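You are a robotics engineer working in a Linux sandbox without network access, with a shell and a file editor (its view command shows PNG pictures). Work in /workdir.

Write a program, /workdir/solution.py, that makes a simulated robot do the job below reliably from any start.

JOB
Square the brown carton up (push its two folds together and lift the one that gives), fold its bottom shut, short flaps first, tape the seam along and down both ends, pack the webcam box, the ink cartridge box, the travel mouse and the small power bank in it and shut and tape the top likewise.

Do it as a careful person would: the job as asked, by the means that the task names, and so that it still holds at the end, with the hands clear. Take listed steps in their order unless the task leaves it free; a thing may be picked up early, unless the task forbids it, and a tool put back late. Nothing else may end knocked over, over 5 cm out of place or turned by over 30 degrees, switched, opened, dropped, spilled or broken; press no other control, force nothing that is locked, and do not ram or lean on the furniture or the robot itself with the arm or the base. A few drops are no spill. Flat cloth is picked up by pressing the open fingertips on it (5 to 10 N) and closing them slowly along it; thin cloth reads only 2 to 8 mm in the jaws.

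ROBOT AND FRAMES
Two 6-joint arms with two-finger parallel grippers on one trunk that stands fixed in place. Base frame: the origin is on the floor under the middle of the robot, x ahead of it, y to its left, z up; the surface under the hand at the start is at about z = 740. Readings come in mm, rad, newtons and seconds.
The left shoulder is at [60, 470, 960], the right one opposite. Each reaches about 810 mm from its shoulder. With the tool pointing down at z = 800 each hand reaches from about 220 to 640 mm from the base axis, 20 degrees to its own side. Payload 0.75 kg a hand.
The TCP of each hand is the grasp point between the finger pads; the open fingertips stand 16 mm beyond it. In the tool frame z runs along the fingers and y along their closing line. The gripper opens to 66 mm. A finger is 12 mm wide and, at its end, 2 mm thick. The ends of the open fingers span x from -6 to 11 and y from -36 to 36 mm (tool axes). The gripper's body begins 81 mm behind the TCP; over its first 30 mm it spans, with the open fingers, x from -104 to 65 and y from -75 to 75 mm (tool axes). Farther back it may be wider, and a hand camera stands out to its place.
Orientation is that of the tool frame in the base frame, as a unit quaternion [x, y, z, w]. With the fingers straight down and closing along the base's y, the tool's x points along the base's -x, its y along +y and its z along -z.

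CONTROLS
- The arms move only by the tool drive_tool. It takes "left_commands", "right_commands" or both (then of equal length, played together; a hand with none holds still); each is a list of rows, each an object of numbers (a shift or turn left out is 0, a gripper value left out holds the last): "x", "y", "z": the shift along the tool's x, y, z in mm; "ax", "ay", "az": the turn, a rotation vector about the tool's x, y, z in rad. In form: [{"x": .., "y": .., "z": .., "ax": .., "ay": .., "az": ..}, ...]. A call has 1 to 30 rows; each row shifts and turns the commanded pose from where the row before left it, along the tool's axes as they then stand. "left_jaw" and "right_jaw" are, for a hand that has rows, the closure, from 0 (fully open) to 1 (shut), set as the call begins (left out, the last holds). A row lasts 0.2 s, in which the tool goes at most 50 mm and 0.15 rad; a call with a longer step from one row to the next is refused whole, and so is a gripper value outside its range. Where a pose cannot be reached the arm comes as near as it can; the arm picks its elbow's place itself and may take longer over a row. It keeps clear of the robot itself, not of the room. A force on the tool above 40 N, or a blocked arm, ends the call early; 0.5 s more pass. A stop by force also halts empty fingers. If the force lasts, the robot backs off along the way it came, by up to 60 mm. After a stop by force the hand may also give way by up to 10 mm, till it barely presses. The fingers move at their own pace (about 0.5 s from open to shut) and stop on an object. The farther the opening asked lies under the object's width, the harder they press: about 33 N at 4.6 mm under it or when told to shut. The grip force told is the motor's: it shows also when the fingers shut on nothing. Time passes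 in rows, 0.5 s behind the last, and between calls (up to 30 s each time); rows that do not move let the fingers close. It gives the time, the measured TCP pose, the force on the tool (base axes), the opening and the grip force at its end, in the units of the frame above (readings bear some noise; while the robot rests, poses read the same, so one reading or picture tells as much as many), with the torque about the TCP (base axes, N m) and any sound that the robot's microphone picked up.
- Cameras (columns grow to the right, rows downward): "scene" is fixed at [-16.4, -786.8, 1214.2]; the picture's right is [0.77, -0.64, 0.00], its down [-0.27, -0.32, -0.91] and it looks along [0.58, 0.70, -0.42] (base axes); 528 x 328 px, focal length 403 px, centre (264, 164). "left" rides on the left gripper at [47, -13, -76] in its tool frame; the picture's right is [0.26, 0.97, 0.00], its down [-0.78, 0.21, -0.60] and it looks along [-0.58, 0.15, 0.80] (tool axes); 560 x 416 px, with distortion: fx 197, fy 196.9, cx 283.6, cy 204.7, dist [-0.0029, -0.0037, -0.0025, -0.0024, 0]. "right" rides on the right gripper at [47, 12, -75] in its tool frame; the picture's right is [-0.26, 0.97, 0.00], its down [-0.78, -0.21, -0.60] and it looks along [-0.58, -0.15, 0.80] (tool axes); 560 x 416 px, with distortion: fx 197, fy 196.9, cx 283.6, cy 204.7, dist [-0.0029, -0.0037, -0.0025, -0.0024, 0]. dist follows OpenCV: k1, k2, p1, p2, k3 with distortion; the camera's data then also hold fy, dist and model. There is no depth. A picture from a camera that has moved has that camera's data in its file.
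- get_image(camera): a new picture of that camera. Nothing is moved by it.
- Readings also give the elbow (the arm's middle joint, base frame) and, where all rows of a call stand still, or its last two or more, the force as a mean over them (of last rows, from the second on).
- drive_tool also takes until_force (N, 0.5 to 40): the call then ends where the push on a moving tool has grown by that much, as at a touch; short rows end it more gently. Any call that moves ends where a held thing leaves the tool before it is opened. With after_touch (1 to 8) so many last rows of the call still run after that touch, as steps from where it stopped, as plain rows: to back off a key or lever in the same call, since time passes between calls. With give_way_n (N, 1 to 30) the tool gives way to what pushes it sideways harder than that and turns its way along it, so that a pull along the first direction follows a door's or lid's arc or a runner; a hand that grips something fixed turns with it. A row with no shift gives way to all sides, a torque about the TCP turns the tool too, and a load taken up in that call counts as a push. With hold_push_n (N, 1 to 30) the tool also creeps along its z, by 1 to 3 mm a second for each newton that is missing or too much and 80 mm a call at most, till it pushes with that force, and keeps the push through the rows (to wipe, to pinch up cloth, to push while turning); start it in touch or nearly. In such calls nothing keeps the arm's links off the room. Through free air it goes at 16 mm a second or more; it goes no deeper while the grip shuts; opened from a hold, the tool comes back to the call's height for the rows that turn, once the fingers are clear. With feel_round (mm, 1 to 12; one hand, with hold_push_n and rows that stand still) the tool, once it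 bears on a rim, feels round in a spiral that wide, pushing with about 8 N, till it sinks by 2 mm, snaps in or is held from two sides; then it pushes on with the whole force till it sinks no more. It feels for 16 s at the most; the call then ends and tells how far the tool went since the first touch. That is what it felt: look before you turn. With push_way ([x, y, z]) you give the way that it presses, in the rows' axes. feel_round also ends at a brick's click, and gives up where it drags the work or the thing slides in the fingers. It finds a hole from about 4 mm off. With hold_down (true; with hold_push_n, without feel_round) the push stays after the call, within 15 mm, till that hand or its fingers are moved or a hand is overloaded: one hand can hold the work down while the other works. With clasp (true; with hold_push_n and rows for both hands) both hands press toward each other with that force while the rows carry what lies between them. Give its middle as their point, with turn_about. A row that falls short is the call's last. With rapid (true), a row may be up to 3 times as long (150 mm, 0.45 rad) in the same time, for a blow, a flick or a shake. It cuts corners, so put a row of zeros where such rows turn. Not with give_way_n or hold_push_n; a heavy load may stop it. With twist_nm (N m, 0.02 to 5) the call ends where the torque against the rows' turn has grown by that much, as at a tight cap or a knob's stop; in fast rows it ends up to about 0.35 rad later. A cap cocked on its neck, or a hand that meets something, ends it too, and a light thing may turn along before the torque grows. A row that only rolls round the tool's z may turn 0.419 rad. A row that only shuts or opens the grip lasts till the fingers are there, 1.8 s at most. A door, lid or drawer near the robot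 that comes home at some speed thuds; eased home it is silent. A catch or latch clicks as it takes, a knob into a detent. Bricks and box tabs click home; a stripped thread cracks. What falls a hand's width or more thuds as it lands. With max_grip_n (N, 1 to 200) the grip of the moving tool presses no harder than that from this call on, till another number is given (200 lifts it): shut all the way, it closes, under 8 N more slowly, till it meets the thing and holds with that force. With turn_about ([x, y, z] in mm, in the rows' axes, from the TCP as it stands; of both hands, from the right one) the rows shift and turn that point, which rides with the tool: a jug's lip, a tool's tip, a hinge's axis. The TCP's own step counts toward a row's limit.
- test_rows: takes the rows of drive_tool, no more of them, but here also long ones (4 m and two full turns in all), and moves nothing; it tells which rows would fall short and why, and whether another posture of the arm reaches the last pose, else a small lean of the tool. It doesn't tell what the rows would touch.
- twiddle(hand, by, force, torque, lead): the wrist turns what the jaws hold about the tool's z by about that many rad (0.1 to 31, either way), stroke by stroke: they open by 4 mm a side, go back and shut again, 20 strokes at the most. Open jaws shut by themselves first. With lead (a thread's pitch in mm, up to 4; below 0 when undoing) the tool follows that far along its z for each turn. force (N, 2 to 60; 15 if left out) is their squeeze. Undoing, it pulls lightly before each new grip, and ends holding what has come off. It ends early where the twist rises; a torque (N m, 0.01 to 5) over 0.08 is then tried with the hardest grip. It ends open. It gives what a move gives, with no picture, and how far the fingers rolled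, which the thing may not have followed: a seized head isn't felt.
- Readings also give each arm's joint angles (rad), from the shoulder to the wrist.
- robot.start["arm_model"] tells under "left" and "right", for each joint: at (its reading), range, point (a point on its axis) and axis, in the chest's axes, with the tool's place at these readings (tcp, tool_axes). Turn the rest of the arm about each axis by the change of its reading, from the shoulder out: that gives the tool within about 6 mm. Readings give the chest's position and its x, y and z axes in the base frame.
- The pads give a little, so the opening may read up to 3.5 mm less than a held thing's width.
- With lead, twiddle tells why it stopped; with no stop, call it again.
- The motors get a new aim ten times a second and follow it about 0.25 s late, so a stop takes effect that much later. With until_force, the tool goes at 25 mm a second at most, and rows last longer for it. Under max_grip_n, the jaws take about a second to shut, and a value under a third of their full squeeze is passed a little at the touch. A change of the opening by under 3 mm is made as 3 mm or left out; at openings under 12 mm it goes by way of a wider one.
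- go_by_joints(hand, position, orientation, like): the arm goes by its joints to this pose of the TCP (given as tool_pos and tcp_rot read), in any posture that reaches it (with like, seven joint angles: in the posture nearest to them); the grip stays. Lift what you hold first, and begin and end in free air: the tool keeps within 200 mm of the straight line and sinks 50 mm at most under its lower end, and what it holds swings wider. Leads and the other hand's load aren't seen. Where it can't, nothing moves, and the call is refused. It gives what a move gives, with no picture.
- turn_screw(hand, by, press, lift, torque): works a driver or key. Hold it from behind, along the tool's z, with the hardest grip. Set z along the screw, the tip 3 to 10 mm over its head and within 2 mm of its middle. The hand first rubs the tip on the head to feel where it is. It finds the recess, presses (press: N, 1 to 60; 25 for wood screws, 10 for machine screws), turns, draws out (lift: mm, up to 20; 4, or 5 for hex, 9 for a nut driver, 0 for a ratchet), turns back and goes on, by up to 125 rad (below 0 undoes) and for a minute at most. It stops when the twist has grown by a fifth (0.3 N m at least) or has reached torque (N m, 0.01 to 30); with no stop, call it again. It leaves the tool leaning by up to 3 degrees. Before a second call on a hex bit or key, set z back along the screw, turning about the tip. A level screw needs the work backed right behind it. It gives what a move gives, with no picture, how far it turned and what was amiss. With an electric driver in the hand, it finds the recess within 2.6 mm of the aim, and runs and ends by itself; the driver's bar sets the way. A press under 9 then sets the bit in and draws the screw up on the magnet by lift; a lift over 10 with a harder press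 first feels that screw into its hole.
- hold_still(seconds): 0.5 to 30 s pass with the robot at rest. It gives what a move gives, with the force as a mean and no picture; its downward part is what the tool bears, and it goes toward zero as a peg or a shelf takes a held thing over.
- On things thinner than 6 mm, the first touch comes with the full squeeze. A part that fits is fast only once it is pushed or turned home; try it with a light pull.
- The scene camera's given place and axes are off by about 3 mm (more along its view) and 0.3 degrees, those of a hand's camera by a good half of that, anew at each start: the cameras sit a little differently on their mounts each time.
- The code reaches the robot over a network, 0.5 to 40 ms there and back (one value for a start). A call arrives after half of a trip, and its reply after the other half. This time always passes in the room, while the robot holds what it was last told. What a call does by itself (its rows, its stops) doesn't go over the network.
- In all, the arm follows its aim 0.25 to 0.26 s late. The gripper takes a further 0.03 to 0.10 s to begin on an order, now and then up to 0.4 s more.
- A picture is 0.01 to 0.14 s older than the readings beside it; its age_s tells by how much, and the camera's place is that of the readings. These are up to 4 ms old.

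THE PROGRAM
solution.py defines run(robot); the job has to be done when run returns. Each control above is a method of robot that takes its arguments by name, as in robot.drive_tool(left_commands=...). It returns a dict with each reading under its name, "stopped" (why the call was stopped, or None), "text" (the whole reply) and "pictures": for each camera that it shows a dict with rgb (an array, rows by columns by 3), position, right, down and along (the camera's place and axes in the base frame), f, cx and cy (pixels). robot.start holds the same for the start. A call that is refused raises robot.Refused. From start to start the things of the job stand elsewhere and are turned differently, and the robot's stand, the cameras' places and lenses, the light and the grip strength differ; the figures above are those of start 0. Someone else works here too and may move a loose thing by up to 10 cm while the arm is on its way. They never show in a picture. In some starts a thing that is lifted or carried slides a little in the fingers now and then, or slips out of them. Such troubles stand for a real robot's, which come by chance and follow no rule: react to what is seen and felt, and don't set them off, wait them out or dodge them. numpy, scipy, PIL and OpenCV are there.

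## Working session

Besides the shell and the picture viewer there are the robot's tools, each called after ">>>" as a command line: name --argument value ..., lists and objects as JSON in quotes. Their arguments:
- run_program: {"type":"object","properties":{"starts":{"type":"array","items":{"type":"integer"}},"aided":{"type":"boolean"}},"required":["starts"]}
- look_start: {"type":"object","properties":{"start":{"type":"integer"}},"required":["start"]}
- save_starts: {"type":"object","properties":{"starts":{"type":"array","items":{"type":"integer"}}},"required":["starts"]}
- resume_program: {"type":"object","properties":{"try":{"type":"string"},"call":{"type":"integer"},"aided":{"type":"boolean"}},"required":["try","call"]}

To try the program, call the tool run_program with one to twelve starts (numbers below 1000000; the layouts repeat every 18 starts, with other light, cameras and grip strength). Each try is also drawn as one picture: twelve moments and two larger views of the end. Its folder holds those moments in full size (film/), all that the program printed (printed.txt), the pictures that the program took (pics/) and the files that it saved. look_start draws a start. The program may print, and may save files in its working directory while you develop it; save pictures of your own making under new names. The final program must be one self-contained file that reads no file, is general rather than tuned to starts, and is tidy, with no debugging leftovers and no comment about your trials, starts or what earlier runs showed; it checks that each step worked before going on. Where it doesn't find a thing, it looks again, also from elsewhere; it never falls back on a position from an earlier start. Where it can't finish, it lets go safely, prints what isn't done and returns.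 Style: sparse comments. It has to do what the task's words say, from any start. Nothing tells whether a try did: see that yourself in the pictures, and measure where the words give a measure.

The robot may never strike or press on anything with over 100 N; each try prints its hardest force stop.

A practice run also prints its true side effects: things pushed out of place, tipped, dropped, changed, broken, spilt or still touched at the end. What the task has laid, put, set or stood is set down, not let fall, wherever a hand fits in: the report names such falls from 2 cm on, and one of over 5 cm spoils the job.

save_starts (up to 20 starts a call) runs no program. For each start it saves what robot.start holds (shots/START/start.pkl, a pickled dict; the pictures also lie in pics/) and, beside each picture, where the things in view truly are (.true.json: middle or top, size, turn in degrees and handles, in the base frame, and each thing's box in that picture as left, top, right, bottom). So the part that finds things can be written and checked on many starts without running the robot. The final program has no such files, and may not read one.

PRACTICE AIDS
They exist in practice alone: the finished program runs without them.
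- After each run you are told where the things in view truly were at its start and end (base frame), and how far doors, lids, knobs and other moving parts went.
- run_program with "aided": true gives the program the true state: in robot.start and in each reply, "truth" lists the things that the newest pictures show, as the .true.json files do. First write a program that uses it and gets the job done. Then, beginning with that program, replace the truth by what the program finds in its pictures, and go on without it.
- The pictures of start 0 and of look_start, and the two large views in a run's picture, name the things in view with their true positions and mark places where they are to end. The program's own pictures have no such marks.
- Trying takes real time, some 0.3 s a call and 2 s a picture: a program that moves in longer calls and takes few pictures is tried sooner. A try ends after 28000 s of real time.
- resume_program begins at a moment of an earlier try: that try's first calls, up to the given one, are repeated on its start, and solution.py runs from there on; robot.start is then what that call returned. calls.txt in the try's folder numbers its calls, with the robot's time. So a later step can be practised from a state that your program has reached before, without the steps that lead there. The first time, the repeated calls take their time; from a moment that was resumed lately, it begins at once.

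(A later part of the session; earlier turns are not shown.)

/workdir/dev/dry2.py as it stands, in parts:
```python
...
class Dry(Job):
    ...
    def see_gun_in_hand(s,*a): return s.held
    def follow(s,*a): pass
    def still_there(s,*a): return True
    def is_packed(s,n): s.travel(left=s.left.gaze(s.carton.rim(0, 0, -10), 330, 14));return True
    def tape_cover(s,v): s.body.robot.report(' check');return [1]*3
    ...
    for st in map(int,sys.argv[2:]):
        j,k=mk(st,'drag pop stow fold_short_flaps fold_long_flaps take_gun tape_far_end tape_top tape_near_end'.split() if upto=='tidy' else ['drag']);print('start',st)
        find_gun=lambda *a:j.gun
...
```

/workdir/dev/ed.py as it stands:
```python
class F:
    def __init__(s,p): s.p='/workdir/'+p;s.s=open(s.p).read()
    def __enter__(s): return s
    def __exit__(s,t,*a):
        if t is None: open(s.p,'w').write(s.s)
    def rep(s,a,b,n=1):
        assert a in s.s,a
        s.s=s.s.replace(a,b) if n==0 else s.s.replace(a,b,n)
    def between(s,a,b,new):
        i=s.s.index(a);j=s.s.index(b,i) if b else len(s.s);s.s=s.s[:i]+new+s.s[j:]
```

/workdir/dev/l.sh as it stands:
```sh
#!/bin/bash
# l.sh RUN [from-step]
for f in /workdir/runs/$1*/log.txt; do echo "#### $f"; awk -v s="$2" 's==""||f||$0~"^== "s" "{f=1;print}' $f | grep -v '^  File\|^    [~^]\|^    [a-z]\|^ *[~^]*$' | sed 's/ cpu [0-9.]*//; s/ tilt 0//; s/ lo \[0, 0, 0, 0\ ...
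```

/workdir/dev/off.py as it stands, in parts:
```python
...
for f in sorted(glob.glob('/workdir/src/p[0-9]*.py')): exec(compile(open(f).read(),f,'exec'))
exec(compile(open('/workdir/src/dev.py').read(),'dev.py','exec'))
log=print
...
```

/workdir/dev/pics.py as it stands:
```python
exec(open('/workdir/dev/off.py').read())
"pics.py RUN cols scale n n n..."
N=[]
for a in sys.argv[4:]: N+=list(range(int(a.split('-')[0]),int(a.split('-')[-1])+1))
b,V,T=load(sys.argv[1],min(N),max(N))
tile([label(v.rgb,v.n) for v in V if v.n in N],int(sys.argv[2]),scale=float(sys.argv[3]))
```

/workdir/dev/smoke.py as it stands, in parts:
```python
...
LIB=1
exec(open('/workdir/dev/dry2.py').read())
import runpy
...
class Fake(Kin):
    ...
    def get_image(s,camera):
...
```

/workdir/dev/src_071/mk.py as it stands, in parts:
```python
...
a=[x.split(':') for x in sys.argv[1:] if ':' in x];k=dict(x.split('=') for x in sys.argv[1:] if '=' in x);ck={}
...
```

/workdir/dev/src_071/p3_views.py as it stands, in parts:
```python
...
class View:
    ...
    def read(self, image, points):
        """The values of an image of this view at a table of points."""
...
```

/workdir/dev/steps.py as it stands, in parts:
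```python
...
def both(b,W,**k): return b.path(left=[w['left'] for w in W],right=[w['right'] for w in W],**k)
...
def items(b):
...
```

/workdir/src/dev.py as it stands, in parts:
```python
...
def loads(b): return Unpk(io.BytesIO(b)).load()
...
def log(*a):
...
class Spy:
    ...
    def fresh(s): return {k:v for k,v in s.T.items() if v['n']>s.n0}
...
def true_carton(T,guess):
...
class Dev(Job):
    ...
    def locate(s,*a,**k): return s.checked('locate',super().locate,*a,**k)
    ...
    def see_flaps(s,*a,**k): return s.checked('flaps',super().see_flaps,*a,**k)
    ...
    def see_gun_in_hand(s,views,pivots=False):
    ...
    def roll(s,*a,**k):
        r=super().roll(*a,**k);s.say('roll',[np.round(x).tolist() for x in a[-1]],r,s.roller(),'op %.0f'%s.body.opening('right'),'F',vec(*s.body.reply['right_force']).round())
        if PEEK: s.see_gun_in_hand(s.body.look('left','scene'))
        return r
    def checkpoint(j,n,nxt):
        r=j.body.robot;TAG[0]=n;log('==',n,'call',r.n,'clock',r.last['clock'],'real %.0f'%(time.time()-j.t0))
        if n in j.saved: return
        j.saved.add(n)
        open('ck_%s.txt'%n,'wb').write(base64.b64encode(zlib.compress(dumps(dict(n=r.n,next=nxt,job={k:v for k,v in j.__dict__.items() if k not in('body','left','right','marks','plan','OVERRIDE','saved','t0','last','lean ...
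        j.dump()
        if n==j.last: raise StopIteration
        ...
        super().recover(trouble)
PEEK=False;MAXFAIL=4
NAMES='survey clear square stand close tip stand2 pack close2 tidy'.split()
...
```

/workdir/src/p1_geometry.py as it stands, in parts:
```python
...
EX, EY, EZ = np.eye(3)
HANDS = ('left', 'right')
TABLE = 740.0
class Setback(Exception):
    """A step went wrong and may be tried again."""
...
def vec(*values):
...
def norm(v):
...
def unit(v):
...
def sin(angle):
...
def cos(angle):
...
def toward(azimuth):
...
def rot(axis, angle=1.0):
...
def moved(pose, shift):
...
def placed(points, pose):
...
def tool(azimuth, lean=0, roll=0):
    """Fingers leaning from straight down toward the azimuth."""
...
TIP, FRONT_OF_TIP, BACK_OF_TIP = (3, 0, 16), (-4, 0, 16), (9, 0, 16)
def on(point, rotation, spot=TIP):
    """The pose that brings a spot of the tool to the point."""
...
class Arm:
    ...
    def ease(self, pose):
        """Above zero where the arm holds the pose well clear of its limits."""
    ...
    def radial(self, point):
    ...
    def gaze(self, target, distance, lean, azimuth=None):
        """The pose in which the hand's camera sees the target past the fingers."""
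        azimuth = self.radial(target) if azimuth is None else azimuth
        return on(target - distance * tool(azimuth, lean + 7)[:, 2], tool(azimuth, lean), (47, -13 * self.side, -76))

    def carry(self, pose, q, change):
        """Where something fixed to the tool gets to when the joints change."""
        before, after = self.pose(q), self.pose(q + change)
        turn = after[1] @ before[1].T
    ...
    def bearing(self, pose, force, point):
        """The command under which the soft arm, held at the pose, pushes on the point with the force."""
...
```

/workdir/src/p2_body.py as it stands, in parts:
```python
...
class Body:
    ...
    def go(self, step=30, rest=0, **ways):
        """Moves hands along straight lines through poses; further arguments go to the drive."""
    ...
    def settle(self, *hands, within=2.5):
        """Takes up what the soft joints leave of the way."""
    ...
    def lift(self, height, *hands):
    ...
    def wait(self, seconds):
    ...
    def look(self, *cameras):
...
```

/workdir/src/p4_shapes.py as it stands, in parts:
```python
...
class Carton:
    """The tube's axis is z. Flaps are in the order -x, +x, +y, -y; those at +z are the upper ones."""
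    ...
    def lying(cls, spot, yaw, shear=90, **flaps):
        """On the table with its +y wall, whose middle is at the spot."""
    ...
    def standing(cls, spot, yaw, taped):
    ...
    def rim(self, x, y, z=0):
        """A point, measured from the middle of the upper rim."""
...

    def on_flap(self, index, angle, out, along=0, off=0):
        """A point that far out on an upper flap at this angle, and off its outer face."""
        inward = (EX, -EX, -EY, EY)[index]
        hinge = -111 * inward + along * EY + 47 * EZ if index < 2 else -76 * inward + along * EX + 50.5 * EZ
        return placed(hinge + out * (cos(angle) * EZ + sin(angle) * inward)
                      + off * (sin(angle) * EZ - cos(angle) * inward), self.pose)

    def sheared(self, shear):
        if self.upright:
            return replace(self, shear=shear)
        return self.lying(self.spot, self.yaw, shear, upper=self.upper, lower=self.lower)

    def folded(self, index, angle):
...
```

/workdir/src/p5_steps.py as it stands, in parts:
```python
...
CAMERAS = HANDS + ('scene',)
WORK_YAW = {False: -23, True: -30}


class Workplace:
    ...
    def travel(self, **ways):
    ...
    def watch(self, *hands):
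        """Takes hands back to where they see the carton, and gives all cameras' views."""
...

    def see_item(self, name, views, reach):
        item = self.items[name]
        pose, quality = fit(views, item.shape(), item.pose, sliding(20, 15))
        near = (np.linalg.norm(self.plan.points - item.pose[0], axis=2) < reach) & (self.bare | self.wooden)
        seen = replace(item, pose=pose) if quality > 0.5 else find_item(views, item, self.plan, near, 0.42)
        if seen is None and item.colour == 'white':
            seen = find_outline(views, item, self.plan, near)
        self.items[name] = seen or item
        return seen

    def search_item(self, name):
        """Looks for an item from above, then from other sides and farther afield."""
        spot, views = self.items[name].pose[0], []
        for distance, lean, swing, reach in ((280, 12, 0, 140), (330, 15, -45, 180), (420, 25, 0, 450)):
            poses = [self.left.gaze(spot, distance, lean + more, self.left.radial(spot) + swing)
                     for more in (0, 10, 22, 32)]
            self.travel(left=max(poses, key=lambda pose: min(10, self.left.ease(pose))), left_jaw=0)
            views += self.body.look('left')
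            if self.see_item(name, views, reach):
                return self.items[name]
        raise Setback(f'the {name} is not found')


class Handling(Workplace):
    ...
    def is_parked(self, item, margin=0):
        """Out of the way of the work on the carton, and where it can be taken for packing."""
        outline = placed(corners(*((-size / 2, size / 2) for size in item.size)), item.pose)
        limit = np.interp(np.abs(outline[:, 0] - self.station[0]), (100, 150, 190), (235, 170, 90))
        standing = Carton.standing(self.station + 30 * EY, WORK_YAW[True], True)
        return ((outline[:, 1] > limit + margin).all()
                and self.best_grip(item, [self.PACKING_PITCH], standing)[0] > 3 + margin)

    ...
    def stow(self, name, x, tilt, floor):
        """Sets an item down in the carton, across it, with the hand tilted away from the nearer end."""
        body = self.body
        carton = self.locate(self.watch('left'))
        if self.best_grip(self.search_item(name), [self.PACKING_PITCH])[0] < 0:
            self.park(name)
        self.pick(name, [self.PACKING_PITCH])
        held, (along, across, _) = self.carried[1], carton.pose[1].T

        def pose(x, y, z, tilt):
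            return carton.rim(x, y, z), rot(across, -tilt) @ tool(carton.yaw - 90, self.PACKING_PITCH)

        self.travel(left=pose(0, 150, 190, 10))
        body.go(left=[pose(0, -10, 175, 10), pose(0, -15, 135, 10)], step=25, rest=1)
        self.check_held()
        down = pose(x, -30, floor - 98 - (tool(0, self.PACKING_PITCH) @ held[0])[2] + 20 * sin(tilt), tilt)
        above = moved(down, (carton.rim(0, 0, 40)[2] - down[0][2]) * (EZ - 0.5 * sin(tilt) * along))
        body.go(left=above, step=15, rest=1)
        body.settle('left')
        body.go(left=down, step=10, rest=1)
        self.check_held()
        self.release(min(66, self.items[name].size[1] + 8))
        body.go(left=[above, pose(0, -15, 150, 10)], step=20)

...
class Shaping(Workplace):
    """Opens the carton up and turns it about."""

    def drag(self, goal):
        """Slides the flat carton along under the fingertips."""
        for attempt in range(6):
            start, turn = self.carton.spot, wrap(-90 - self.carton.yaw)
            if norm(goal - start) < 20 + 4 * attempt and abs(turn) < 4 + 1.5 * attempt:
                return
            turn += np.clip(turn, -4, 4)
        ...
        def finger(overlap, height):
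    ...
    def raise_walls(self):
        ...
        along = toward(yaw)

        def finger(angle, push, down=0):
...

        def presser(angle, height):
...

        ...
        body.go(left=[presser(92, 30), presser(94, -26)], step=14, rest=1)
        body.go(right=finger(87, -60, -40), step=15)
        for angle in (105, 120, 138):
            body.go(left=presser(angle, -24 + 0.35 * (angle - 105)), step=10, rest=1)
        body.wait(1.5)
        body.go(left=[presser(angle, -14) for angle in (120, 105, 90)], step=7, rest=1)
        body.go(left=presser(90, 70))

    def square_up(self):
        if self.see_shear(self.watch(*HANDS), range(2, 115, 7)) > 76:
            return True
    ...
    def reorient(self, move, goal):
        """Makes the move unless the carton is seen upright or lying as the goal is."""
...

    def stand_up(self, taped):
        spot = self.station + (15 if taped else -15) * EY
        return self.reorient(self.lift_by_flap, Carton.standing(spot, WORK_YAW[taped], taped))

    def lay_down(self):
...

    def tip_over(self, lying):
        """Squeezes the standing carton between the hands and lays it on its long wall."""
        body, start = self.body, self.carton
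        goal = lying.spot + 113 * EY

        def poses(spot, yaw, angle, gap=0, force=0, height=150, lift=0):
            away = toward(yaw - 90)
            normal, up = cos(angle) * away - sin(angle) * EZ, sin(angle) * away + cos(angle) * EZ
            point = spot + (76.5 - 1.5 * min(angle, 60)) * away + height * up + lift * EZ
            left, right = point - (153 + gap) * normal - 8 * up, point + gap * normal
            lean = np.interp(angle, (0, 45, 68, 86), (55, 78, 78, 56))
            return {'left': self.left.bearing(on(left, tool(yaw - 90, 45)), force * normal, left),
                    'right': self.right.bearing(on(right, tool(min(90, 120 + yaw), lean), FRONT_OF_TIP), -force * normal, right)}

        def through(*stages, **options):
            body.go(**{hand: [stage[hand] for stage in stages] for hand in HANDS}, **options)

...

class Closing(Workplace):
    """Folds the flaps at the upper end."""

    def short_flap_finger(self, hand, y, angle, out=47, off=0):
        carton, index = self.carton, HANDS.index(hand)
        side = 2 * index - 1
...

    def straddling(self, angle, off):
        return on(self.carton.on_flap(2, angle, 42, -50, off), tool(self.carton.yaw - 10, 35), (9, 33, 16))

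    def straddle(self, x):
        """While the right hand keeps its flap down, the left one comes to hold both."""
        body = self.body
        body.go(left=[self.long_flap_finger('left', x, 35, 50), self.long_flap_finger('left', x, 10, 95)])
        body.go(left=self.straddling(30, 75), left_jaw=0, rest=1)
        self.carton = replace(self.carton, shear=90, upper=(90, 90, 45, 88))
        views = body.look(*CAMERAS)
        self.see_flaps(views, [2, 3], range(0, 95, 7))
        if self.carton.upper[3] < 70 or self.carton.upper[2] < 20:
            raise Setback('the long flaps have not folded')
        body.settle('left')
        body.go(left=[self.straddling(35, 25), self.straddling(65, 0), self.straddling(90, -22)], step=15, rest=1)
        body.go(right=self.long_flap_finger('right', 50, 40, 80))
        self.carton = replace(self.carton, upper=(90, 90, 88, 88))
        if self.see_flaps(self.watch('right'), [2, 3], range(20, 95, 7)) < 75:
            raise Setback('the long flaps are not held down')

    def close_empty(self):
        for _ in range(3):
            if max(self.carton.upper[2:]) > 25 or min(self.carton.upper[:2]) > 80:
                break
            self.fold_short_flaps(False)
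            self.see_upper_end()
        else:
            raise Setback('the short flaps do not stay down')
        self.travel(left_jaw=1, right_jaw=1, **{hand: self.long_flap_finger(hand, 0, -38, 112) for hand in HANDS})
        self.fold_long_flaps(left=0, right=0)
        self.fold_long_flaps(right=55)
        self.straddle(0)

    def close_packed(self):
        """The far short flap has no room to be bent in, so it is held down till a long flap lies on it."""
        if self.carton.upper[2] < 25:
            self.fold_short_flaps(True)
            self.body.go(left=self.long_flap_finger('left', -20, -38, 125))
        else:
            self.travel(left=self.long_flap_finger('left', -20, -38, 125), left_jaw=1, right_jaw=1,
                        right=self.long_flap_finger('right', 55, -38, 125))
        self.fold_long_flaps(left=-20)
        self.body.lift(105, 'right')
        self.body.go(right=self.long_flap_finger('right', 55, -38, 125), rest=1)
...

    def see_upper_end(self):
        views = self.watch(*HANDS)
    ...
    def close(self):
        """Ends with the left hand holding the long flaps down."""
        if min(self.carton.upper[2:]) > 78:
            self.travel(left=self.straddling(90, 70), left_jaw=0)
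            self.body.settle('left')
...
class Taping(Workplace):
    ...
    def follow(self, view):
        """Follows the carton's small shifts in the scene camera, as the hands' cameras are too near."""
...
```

View /workdir/v/a.png

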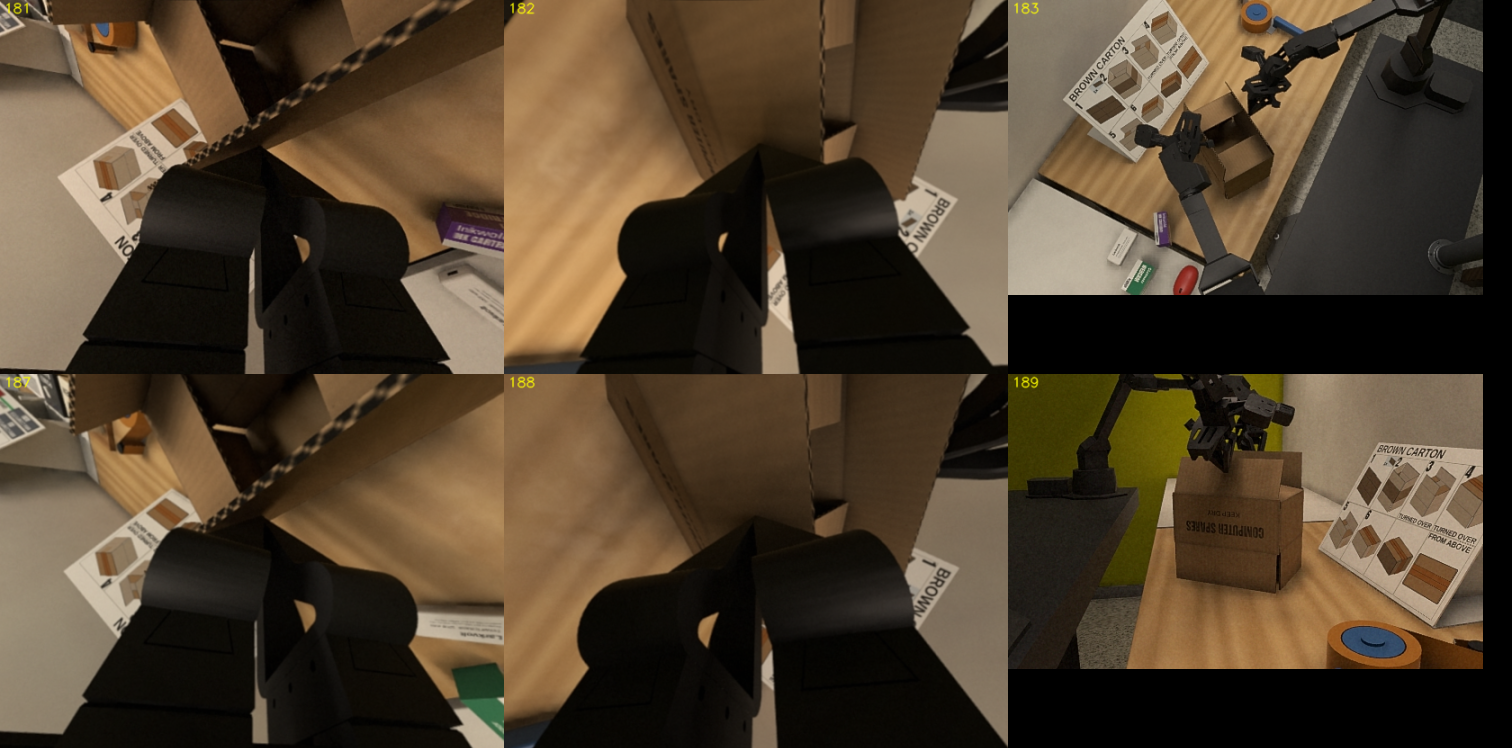

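```bash
cd /workdir; export OMP_NUM_THREADS=1 OPENBLAS_NUM_THREADS=1; dev/l.sh 072_start23 clear | grep -v '^ true\|^$' | awk 'NR<12 || (NR>20&&NR<30) || /== stand/{print} /== close/{f=1} f&&n++<12{print}' | cut -c1-170; ls runs/072_start32/film runs/072_start23/film | tr '\n' ' '; python - <<'E'
exec(open('/workdir/dev/off.py').read())
for s in (18,21,23,26,32,35):
    st=loads(zlib.decompress(base64.b64decode(open('/workdir/runs/072_start%d/ck_clear.txt'%s).read())));print(s,st['job']['station'])
E
python dev/pics.py 072_start32 3 0.9 192-194; cp v/a.png v/b.png; python dev/pics.py 072_start23 3 0.9 248-250; python -c "
import cv2,numpy as np;cv2.imwrite('v/a.png',np.vstack([cv2.imread('v/b.png'),cv2.imread('v/a.png')]))"
```

```text
#### /workdir/runs/072_start23/log.txt
== clear call 29 clock 29.1 real 144
 35 64s item ink ca 140 ([388.0,236.0],20) ('err',[-4.0,1.0],0,0)
 40 70s still True q 0.81 [-3.6 1.4]
 !! 43 76.1 stopped in row 6 (left hand): the held thing left the tool; the commanded pose is now the []
 43 76s SETBACK stopped in row 6 (left hand): the held thing left the tool; the commanded pose i @ clear_table:1084 park:1074 pick:1034
 56 87s item ink ca 140 ([392.0,240.0],15) ('err',[-3.0,0.0],0,0)
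 60 92s still True q 0.80 [-3.3 0.5]
 71 109s item ink ca 140 ([429.0,269.0],-2) ('err',[-2.0,1.0],0,0)
 73 112s item small 140 ([293.0,214.0],88) ('err',[-3.0,1.0],-1,0)
 77 119s still True q 0.77 [-2.9 1.3]
 134 202s still True q 0.65 [-2.8 0.9]
 146 227s item travel 140 ([333.0,398.0],-87) ('err',[-4.0,0.0],1,0)
== square call 146 clock 226.8 real 357
 150 230s shear q 0.47 [ 385.4 -185.5 746.3] yaw -125.2 sh 2 up [0,0,0,0]  err [-0.3 -3.7] -0.1 sh 2 [ 0. -0. 0. 0.]
 158 243s locate q 0.51 [ 380.4 -100.3 746.3] yaw -89.5 sh 2 up [0,0,0,0]  err [-2.8 -1.8] 0.1
 176 266s shear q 0.56 [389.4 -16.1 818.7] yaw -92.3 sh 90 up [0,0,0,0]  err [-1.3 -0.5] 0.1 sh 91 [ 0. -0. 0. 0.]
 188 290s shear q 0.54 [386.1 -77. 818.7] yaw -92.0 sh 88 up [0,0,0,0]  err [-3.2 -0.1] 0.2 sh 88 [ 0. -0. 0. 0.]
== stand call 188 clock 290.2 real 452
 192 293s locate q 0.56 [386.1 -76.9 818.7] yaw -91.9 sh 88 up [0,0,0,0]  err [-3.1 -0. ] 0.3
== close call 206 clock 315.5 real 486
 210 318s shear q 0.52 [385.2 -56. 866.5] yaw -23.8 sh 99 up [0,0,0,0]  err [-2.5 -1.1] 0.2 sh 98 [ 0. -0. -1. 0.]
 210 318s flaps q 0.53 [384.9 -56.4 866.5] yaw -24.0 sh 99 up [-1,-1,-1,0]  err [-2.8 -1.5] 0.0 sh 98 [ 0. -0. -1. 0.]
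 223 342s shear q 0.39 [326.3 -39.7 866.5] yaw -20.6 sh 99 up [90,90,-1,0]
 BAD err [-8.7 1.3 0.1] 0.9 true [335. -41. 866.4] yaw -21.5 sh 92 up [86,14,-2,-1]
 223 342s flaps q 0.42 [327. -42.5 866.5] yaw -19.9 sh 99 up [88,11,-3,1]  err [-8. -1.6] 1.6 sh 92 [86. 14. -2. -1.]
 237 368s shear q 0.50 [301.6 -20.2 866.5] yaw -18.8 sh 90 up [90,90,-3,1]  err [-2.7 -2.2] 0.5 sh 89 [86. 14. -1. -1.]
 237 368s flaps q 0.53 [301.4 -20.1 866.5] yaw -18.4 sh 90 up [85,16,-3,1]  err [-2.9 -2.1] 0.9 sh 89 [86. 14. -1. -1.]
 250 392s shear q 0.52 [301.7 -17.5 866.5] yaw -18.2 sh 90 up [90,90,-3,1]  err [-2.8 -2.5] 0.7 sh 89 [92. 90. -1. -1.]
 250 392s flaps q 0.49 [302. -17.5 866.5] yaw -18.1 sh 90 up [93,6,-3,1]
 BAD err [-2.5 -2.5 0.1] 0.8 true [304.5 -15. 866.4] yaw -18.9 sh 89 up [92,90,-1,-1] lo [0,0,1,0]
 250 392s SETBACK the short flaps do not stay down @ shut:1688 close:1409 close_empty:1371
runs/072_start23/film: 00_0s.png 01_29s.png 02_89s.png 03_130s.png 04_186s.png 05_243s.png 06_316s.png 07_389s.png 08_419s.png 09_446s.png 10_499s.png 11_507s.png  runs/072_start32/film: 00_0s.png 01_19s.png 02_74s.png 03_98s.png 04_146s.png 05_187s.png 06_236s.png 07_262s.png 08_330s.png 09_358s.png 10_391s.png 11_399s.png 18 [375. -30. 740.]
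21 [400. -30. 740.]
23 [375. -30. 740.]
26 [375. -30. 740.]
32 [375. -30. 740.]
35 [375. -30. 740.]
```

View /workdir/v/a.png

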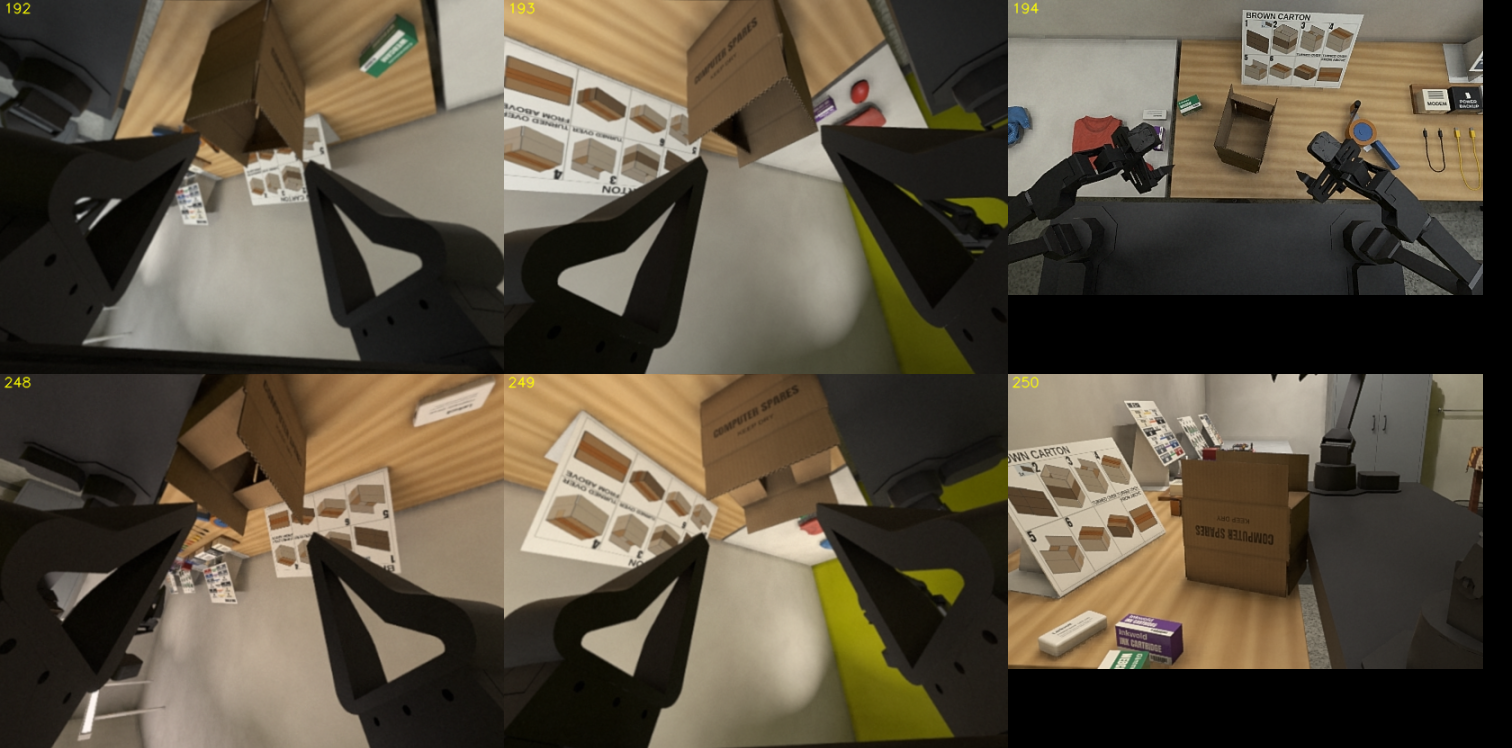

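```bash
cd /workdir; export OMP_NUM_THREADS=1 OPENBLAS_NUM_THREADS=1
python - <<'E'
exec(open('dev/ed.py').read())
with F('src/p4_shapes.py') as f:
    f.between("    def on_flap(","    def sheared(",'''    def flap_way(self, index, angle):
        """The direction from the hinge of an upper flap to its edge, when it is folded in by the angle."""
        return self.pose[1] @ (cos(angle) * EZ + sin(angle) * (EX, -EX, -EY, EY)[index])

    def on_flap(self, index, angle, out, along=0, off=0):
        """A point that far out on an upper flap at this angle, and off its outer face."""
        hinge = ((-111, along, -3.5), (111, along, -3.5), (along, 76), (along, -76))[index]
        return self.rim(*hinge) + out * self.flap_way(index, angle) + off * self.flap_way(index, angle - 90)

''')
with F('src/p1_geometry.py') as f:
    f.rep('''        azimuth = self.radial(target) if azimuth is None else azimuth
        return on(target - distance * tool(azimuth, lean + 7)[:, 2], tool(azimuth, lean), (47, -13 * self.side, -76))
''','''        azimuth = self.radial(target) if azimuth is None else azimuth
        poses = [on(target - (distance + farther) * tool(azimuth, lean + flatter + 7)[:, 2], tool(azimuth, lean + flatter),
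                    (47, -13 * self.side, -76))
                 for farther, flatter in ((0, 0), (0, 8), (0, 16), (40, 24), (100, 26), (200, 30), (0, -12), (0, -24))]
        return max(poses, key=lambda pose: min(0, self.ease(pose)))
''')
with F('src/p5_steps.py') as f:
    f.rep('''            poses = [self.left.gaze(spot, distance, lean + more, self.left.radial(spot) + swing)
                     for more in (0, 10, 22, 32)]
            self.travel(left=max(poses, key=lambda pose: min(10, self.left.ease(pose))), left_jaw=0)
''','''            self.travel(left=self.left.gaze(spot, distance, lean, self.left.radial(spot) + swing), left_jaw=0)
''')
    f.rep('''        body.go(right=finger(87, -60, -40), step=15)
        for angle in (105, 120, 138):
            body.go(left=presser(angle, -24 + 0.35 * (angle - 105)), step=10, rest=1)
        body.wait(1.5)
''','''        body.go(right=finger(87, -60, -40), step=15)
        top, angle, short = body.pose('left')[0][2], 94, 20
        while short > 2 and angle < 140:
            angle += min(12, 0.7 * short + 1)
            body.go(left=presser(angle, -24 + 0.35 * (angle - 105)), step=10, rest=2)
            short = self.OVERBEND - 90 - np.degrees(np.arccos(min(1, 1 - (top - body.pose('left')[0][2]) / 150)))
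        body.wait(1.5)
''')
    f.rep('''    """Opens the carton up and turns it about."""
''','''    """Opens the carton up and turns it about."""

    OVERBEND = 128
''')
    f.rep("range(2, 115, 7)) > 76:","range(2, 115, 7)) > 70:")
    f.between("    def tip_over(self, lying):","class Closing(",'''    def tip_over(self, lying):
        """Squeezes the standing carton between the hands and lays it on its long wall."""
        body, goal = self.body, lying.spot + 113 * EY

        def poses(angle, **details):
            return self.clasp(goal, 0, angle, **details)

        self.slide(goal, 0)
        for angle in (15, 30, 45, 60):
            self.through(poses(angle - 7, force=6), poses(angle, force=6), step=12, rest=1)
        self.through(poses(66, force=2), dict(poses(72), left=poses(70, gap=40)['left']), step=15)
        body.go(right=[poses(angle, height=height)['right'] for angle, height in ((80, 160), (86, 195))], step=15)
        body.go(right=moved(poses(86, height=215)['right'], 120 * EZ))


''')
    f.rep('''    def stand_up(self, taped):
        spot = self.station + (15 if taped else -15) * EY
        return self.reorient(self.lift_by_flap, Carton.standing(spot, WORK_YAW[taped], taped))
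''','''    def stand_up(self, taped):
        return self.reorient(self.lift_by_flap, self.at_station(taped))
''')
    f.rep('''    def see_item(self, name, views, reach):''','''    def at_station(self, taped):
        return Carton.standing(self.station + (10 if taped else -30) * EY, -28, taped)

    def clasp(self, spot, yaw, angle=0, gap=0, force=0, height=0, lift=0):
        """Fingertips on the long walls of the carton, which is tipped to the right by the angle."""
        away = toward(yaw - 90)
        normal, up = cos(angle) * away - sin(angle) * EZ, sin(angle) * away + cos(angle) * EZ
        height = height or self.carton.pose[0][2] - TABLE + 24
        point = spot + (76.5 - 1.5 * min(angle, 60)) * away + height * up + lift * EZ
        left, right = point - (153 + gap) * normal - 8 * up, point + gap * normal
        lean = np.interp(angle, (0, 45, 68, 86), (55, 78, 78, 56))
        return {'left': self.left.bearing(on(left, tool(yaw - 90, 45)), force * normal, left),
                'right': self.right.bearing(on(right, tool(min(90, 120 + yaw), lean), FRONT_OF_TIP), -force * normal, right)}

    def through(self, *stages, **options):
        self.body.go(**{hand: [stage[hand] for stage in stages] for hand in HANDS}, **options)

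    def slide(self, spot, yaw):
        """Clasps the standing carton and slides it to a place, where it stays clasped."""
        start = self.carton
        self.travel(**self.clasp(start.spot, start.yaw, gap=50, lift=80), left_jaw=0, right_jaw=1)
        self.through(self.clasp(start.spot, start.yaw, gap=14), rest=1)
        self.body.settle(*HANDS)
        self.through(self.clasp(start.spot, start.yaw, force=6), step=8, rest=1)
        self.through(*(self.clasp(start.spot + share * (spot - start.spot), start.yaw + share * (yaw - start.yaw), force=6)
                       for share in (0.5, 1)), step=12, rest=1)

    def recentre(self, within=20):
        """Brings the standing carton back to where both arms reach it well."""
        goal = self.at_station(bool(self.carton.lower[0]))
        for _ in range(2):
            start = self.carton
            shift, turn = goal.spot - start.spot, goal.yaw - start.yaw
            if norm(shift) < within and abs(turn) < within / 3.5:
                break
            self.slide(goal.spot + 5 * unit(shift), goal.yaw)
            self.through(self.clasp(goal.spot, goal.yaw, gap=14), self.clasp(goal.spot, goal.yaw, gap=50, lift=80), step=15)
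            self.carton = replace(start, pose=goal.pose)
            self.locate(self.watch(*HANDS))
            within *= 1.4

    def see_item(self, name, views, reach):''')
    f.rep("WORK_YAW = {False: -23, True: -30}\n","")
    f.rep("        standing = Carton.standing(self.station + 30 * EY, WORK_YAW[True], True)\n","        standing = self.at_station(True)\n        standing = replace(standing, pose=moved(standing.pose, 20 * EY))\n")
    f.rep("        carton = self.locate(self.watch('left'))\n","        self.locate(self.watch('left'))\n        self.recentre(28)\n        carton = self.carton\n")
    f.between("    def short_flap_finger(","    def straddling(",'''    def finger(self, hand, flap, along, angle, out, off=3):
        """Shut fingers on the outer face of a flap."""
        carton, side = self.carton, self.body.arms[hand].side
        if flap > 1:
            rotation = tool(carton.yaw + (-65 if side > 0 else 85), 36, -90 * side)
        else:
            tilt = rot(carton.pose[1][:, 1], -side * np.interp(angle, (80, 165), ((24, 10)[flap], 2)))
            pitch = np.interp(angle - out / 8, (-15, 60), ((12, 36)[flap], 15 if flap and along < 0 else 12))
            rotation = tilt @ tool(carton.yaw - 90 * side, pitch)
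        return on(carton.on_flap(flap, angle, out, along, off), rotation)

    def pushing(self, hand, flap, along, angle, out, force):
        pose = self.finger(hand, flap, along, angle, out)
        way = self.carton.flap_way(flap, angle + 90 + np.interp(angle, (30, 60), (30, 0)))
        return self.body.arms[hand].bearing(pose, force * way, placed(vec(*TIP), pose))

    def above(self, hand, flap, along):
        return self.finger(hand, flap, along, min(self.carton.upper[flap], 40) / 2, 118, 36)

    def bend(self, **jobs):
        """Folds flaps, each job being a flap, a place along it and an angle.

        The fingers keep in step and at first slide toward the hinges, so that they press the carton down
        rather than push it away."""
        body, rest = self.body, self.carton.upper
        body.go(rest=1, **{hand: [self.above(hand, flap, along), self.finger(hand, flap, along, rest[flap], 63, 20)]
                           for hand, (flap, along, _) in jobs.items()})
        body.settle(*jobs)
        extra = dict.fromkeys(jobs, 1.0)
        for turn in (3, 12, 22, 33, 46, 60, 75, 90, 110, 130, 150, 170):
            aims = {hand: (flap, along, min(rest[flap] + turn, last), np.interp(turn, (3, 33, 46), (63, 53, 50)) - 3 * (flap < 2))
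                    for hand, (flap, along, last) in jobs.items()}
            for _ in range(3):
                forces = {hand: extra[hand] + self.STIFFNESS[flap > 1] * min(angle - rest[flap], 50)
                          for hand, (flap, _, angle, _) in aims.items()}
                body.go(step=12, rest=1, **{hand: self.pushing(hand, *aims[hand], forces[hand]) for hand in jobs})
                lags = {hand: self.lag(hand, *aims[hand], body.pose(hand)) for hand in jobs}
                for hand in jobs:
                    give = -self.lag(hand, *aims[hand], self.pushing(hand, *aims[hand], 1))
                    extra[hand] = np.clip(extra[hand] + 0.7 * lags[hand] / max(give, 1), -4, 10)
                if max(lags.values()) < 5:
                    break
            if any(lags[hand] > 13 and aims[hand][2] < 80 for hand in jobs):
                raise Setback('a flap is caught')
            if all(aims[hand][2] == jobs[hand][2] for hand in jobs):
                return

    def lag(self, hand, flap, along, angle, out, pose):
        """How far the fingertip is short of the flap at this angle."""
        behind = self.carton.on_flap(flap, angle, out, along, 3) - placed(vec(*TIP), pose)
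        return behind @ self.carton.flap_way(flap, angle + 90)

    def fold_short_flaps(self, hold_far):
        """Bends them in well past flat, since they spring back. The far one may be held just below flat instead."""
        jobs = {'left': (0, -14, 160), 'right': (1, -21, 102) if hold_far else (1, 14, 160)}
        self.travel(left_jaw=1, right_jaw=1, **{hand: self.above(hand, *jobs[hand][:2]) for hand in HANDS})
        self.bend(**jobs)
        self.body.wait(4)
        self.body.go(step=20, **{hand: [self.finger(hand, *jobs[hand][:2], *stage) for stage in ((130, 47), (80, 47), (15, 115))]
                                 for hand in HANDS[:2 - hold_far]})
        self.carton = replace(self.carton, upper=(90, 90) + self.carton.upper[2:])

    def fold_long_flaps(self, **places):
        """Ends with the fingers pressing them flat."""
        jobs = {hand: (2 + HANDS.index(hand), x) for hand, x in places.items()}
        self.bend(**{hand: (*job, 78) for hand, job in jobs.items()})
        self.body.go(step=12, rest=1, **{hand: self.pushing(hand, *job, 91, 50, 18) for hand, job in jobs.items()})
        for flap, _ in jobs.values():
            self.carton = self.carton.folded(flap, 88)

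    def let_rise(self, hand, x):
        flap = 2 + HANDS.index(hand)
        self.body.go(**{hand: [self.finger(hand, flap, x, 45, 55, 10), self.finger(hand, flap, x, 10, 95, 0)]})
        self.carton = self.carton.folded(flap, 47)

''')
    f.rep('''    """Folds the flaps at the upper end."""
''','''    """Folds the flaps at the upper end."""

    STIFFNESS = 0.1, 0.24
''')
    f.between("    def straddle(self, x):","    def see_upper_end(",'''    def straddle(self, x):
        """While the right hand keeps its flap down, the left one comes to hold both."""
        body = self.body
        self.let_rise('left', x)
        body.go(left=self.straddling(30, 75), left_jaw=0, rest=1)
        self.carton = replace(self.carton, shear=90)
        self.see_flaps(body.look(*CAMERAS), [2, 3], range(0, 95, 7))
        if self.carton.upper[3] < 70 or self.carton.upper[2] < 20:
            raise Setback('the long flaps have not folded')
        body.settle('left')
        body.go(left=[self.straddling(35, 25), self.straddling(65, 0), self.straddling(90, -22)], step=15, rest=1)
        body.go(right=self.finger('right', 3, 50, 90, 40, 80))
        self.carton = replace(self.carton, upper=(90, 90, 88, 88))
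        if self.see_flaps(self.watch('right'), [2, 3], range(20, 95, 7)) < 75:
            raise Setback('the long flaps are not held down')

    def close_empty(self):
        for _ in range(2 * (max(self.carton.upper[2:]) < 25)):
            self.fold_short_flaps(False)
            self.see_upper_end()
            if min(self.carton.upper[:2]) > 84:
                break
        if min(self.carton.upper[:2]) < 70 and max(self.carton.upper[2:]) < 25:
            raise Setback('the short flaps do not stay down')
        self.travel(left=self.above('left', 2, 0), right=self.above('right', 3, 0), left_jaw=1, right_jaw=1)
        self.fold_long_flaps(left=0, right=0)
        self.let_rise('right', 0)
        self.fold_long_flaps(right=55)
        self.straddle(0)

    def close_packed(self):
        """The far short flap has no room to be bent in, so it is held down till a long flap lies on it."""
        if self.carton.upper[2] < 25:
            self.fold_short_flaps(True)
        else:
            self.travel(left=self.above('left', 2, -20), right=self.above('right', 3, 55), left_jaw=1, right_jaw=1)
        self.fold_long_flaps(left=-20)
        self.body.lift(105, 'right')
        self.body.go(right=self.above('right', 3, 55), rest=1)
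        if self.see_flaps(self.body.look(*CAMERAS), [2], range(0, 95, 7)) < 65:
            raise Setback('a long flap is caught on the short ones')
        self.fold_long_flaps(right=55)
        self.straddle(-20)

''')
    f.rep('''        """Ends with the left hand holding the long flaps down."""
''','''        """Ends with the left hand holding the long flaps down."""
        self.recentre()
''')
with F('src/dev.py') as f:
    f.rep("    def checkpoint(j,n,nxt):",'''    def lag(s,hand,flap,along,angle,out,pose):
        r=super().lag(hand,flap,along,angle,out,pose);b=s.body
        if PEEK and norm(pose[0]-b.pose(hand)[0])<1e-6:
            if b.robot.n==b.robot.n0: b.robot.get_image(camera='scene')
            c=true_carton(b.robot.fresh(),s.carton)
            if c:
                d=placed(vec(*TIP),pose)-c.on_flap(flap,0,0,along)
                log('   b',b.robot.n,hand[0],flap,'%.0f>%.0f lag %.0f r %.0f F %.0f'%(angle,c.upper[flap],r,d@c.flap_way(flap,c.upper[flap]),s.force[hand]),'box',((c.pose[0]-s.carton.pose[0])@s.carton.pose[1])[:2].round(),'%.0f sh %.0f'%(c.yaw-s.carton.yaw,c.shear))
        return r
    force={}
    def pushing(s,hand,*a):
        if a[-1]!=1: s.force[hand]=a[-1]
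        return super().pushing(hand,*a)
    def checkpoint(j,n,nxt):''')
    f.rep("        if PEEK: s.see_gun_in_hand(s.body.look('left','scene'))\n","")
    f.rep("PEEK=False;MAXFAIL=4","PEEK=True;MAXFAIL=1")
with F('dev/dry2.py') as f:
    f.rep("    def follow(s,*a): pass\n","    def follow(s,*a): pass\n    def lag(s,*a): return 0\n")
    f.rep("'drag pop stow","'drag pop slide stow")
E
python dev/dry2.py tidy 3 | cut -c1-190 | tail -27;  python src/mk.py 072_start32:close last=seal
```

```text
 fold_short_flaps t 266 gap  29 l q2<39 q3<89 q4 -7..10 q5>49 q6 -61..-3 str 539 low 122 jump 6 | r q2<42 q3<105 q4 2..29 q5>60 q6 -39..-4 str 565 low 126 jump 6
 fold_long_flaps  t 284 gap   5 l q2<40 q3<89 q4 -4..32 q5>56 q6 -50..32 str 563 low 125 jump 5 | r q2<21 q3<116 q4 2..22 q5>26 q6 -27..71 str 534 low 133 jump 6
 fold_long_flaps  t 293 gap  15 r q2<17 q3<109 q4 10..21 q5>28 q6 56..73 str 441 low 132 jump 4
 take_gun         t 328 gap  34 l q2<38 q3<87 q4 -25..30 q5>38 q6 24..43 str 563 low 151 jump 7 | r q2<46 q3<105 q4 0..19 q5>32 q6 -8..116 str 574 low 14 jump 7
 tape_far_end     t 342 gap  54 r q2<31 q3<85 q4 1..22 q5>53 q6 -38..-10 str 595 low 304 jump 10
 tape_top         t 360 gap  38 l q2<28 q3<98 q4 -23..29 q5>34 q6 21..41 str 502 low 177 jump 6 | r q2<31 q3<77 q4 11..24 q5>56 q6 -36..-19 str 594 low 347 jump 8
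 tape_near_end    t 383 gap  89 l q2<37 q3<85 q4 22..29 q5>42 q6 40..53 str 557 low 126 jump 5 | r q2<51 q3<83 q4 -86..17 q5>56 q6 -24..40 str 569 low 96 jump 9
 check            t 409 gap 145 l q2<28 q3<96 q4 2..27 q5>64 q6 -3..39 str 554 low 280 jump 2 | r q2<43 q3<105 q4 0..45 q5>50 q6 -89..114 str 563 low 10 jump 9
close             t 412 gap 999 r q2<23 q3<105 q4 2..41 q5>67 q6 -81..-4 str 531 low 297 jump 9
 slide            t 421 gap  97 l q2<49 q3<94 q4 2..57 q5>42 q6 -96..-3 str 572 low 138 jump 9 | r q2<24 q3<125 q4 2..82 q5>47 q6 -126..-4 str 413 low 139 jump 9
tip               t 436 gap 121 l q2<41 q3<93 q4 1..55 q5>43 q6 -88..-2 str 562 low 150 jump 3 | r q2<47 q3<121 q4 3..102 q5>50 q6 -158..-5 str 399 low 2 jump 9
stand2            t 458 gap 134 l q2<47 q3<114 q4 -26..145 q5>11 q6 -72..57 str 569 low 121 jump 11 | r q2<-22 q3<121 q4 2..3 q5>51 q6 -5..-4 str 372 low 318 jump 2
 stow             t 486 gap  99 l q2<55 q3<110 q4 0..32 q5>36 q6 -89..-2 str 587 low 26 jump 8
 stow             t 518 gap 102 l q2<60 q3<110 q4 0..25 q5>50 q6 -89..-1 str 587 low 26 jump 8
 stow             t 551 gap 102 l q2<58 q3<136 q4 1..41 q5>39 q6 -138..-2 str 587 low 4 jump 9
 stow             t 582 gap  99 l q2<54 q3<130 q4 1..61 q5>21 q6 -106..-2 str 587 low 3 jump 9
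pack              t 585 gap 110 l q2<38 q3<71 q4 1..18 q5>72 q6 -65..-2 str 575 low 238 jump 7
 fold_short_flaps t 610 gap  30 l q2<39 q3<110 q4 -8..12 q5>33 q6 -67..-2 str 502 low 48 jump 8 | r q2<40 q3<116 q4 2..33 q5>47 q6 -46..-4 str 528 low 77 jump 6
 fold_long_flaps  t 625 gap  28 l q2<37 q3<88 q4 -2..40 q5>42 q6 -53..16 str 495 low 57 jump 4
 fold_long_flaps  t 641 gap  45 r q2<39 q3<113 q4 13..25 q5>20 q6 -26..59 str 546 low 58 jump 8
 take_gun         t 676 gap  37 l q2<34 q3<104 q4 -37..40 q5>24 q6 14..55 str 493 low 80 jump 10 | r q2<46 q3<116 q4 0..22 q5>22 q6 -8..116 str 574 low 14 jump 7
 tape_far_end     t 689 gap  81 r q2<35 q3<85 q4 1..26 q5>50 q6 -40..-10 str 583 low 225 jump 6
 tape_top         t 708 gap  37 l q2<28 q3<111 q4 -33..38 q5>18 q6 13..51 str 448 low 103 jump 11 | r q2<30 q3<82 q4 10..24 q5>44 q6 -37..-18 str 570 low 271 jump 6
 tape_near_end    t 732 gap  91 l q2<37 q3<100 q4 32..38 q5>30 q6 24..38 str 508 low 56 jump 4 | r q2<61 q3<83 q4 -83..16 q5>44 q6 -25..44 str 578 low 55 jump 10
 check            t 758 gap 147 l q2<25 q3<117 q4 2..33 q5>50 q6 -4..26 str 505 low 206 jump 1 | r q2<43 q3<116 q4 0..47 q5>50 q6 -94..114 str 551 low 10 jump 8
close2            t 761 gap 999 r q2<27 q3<116 q4 2..43 q5>51 q6 -86..-4 str 513 low 221 jump 8
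tidy              t 766 gap 999 r q2<24 q3<112 q4 0..2 q5>53 q6 -4..-2 str 542 low 262 jump 5
072_start32 close call 176
```

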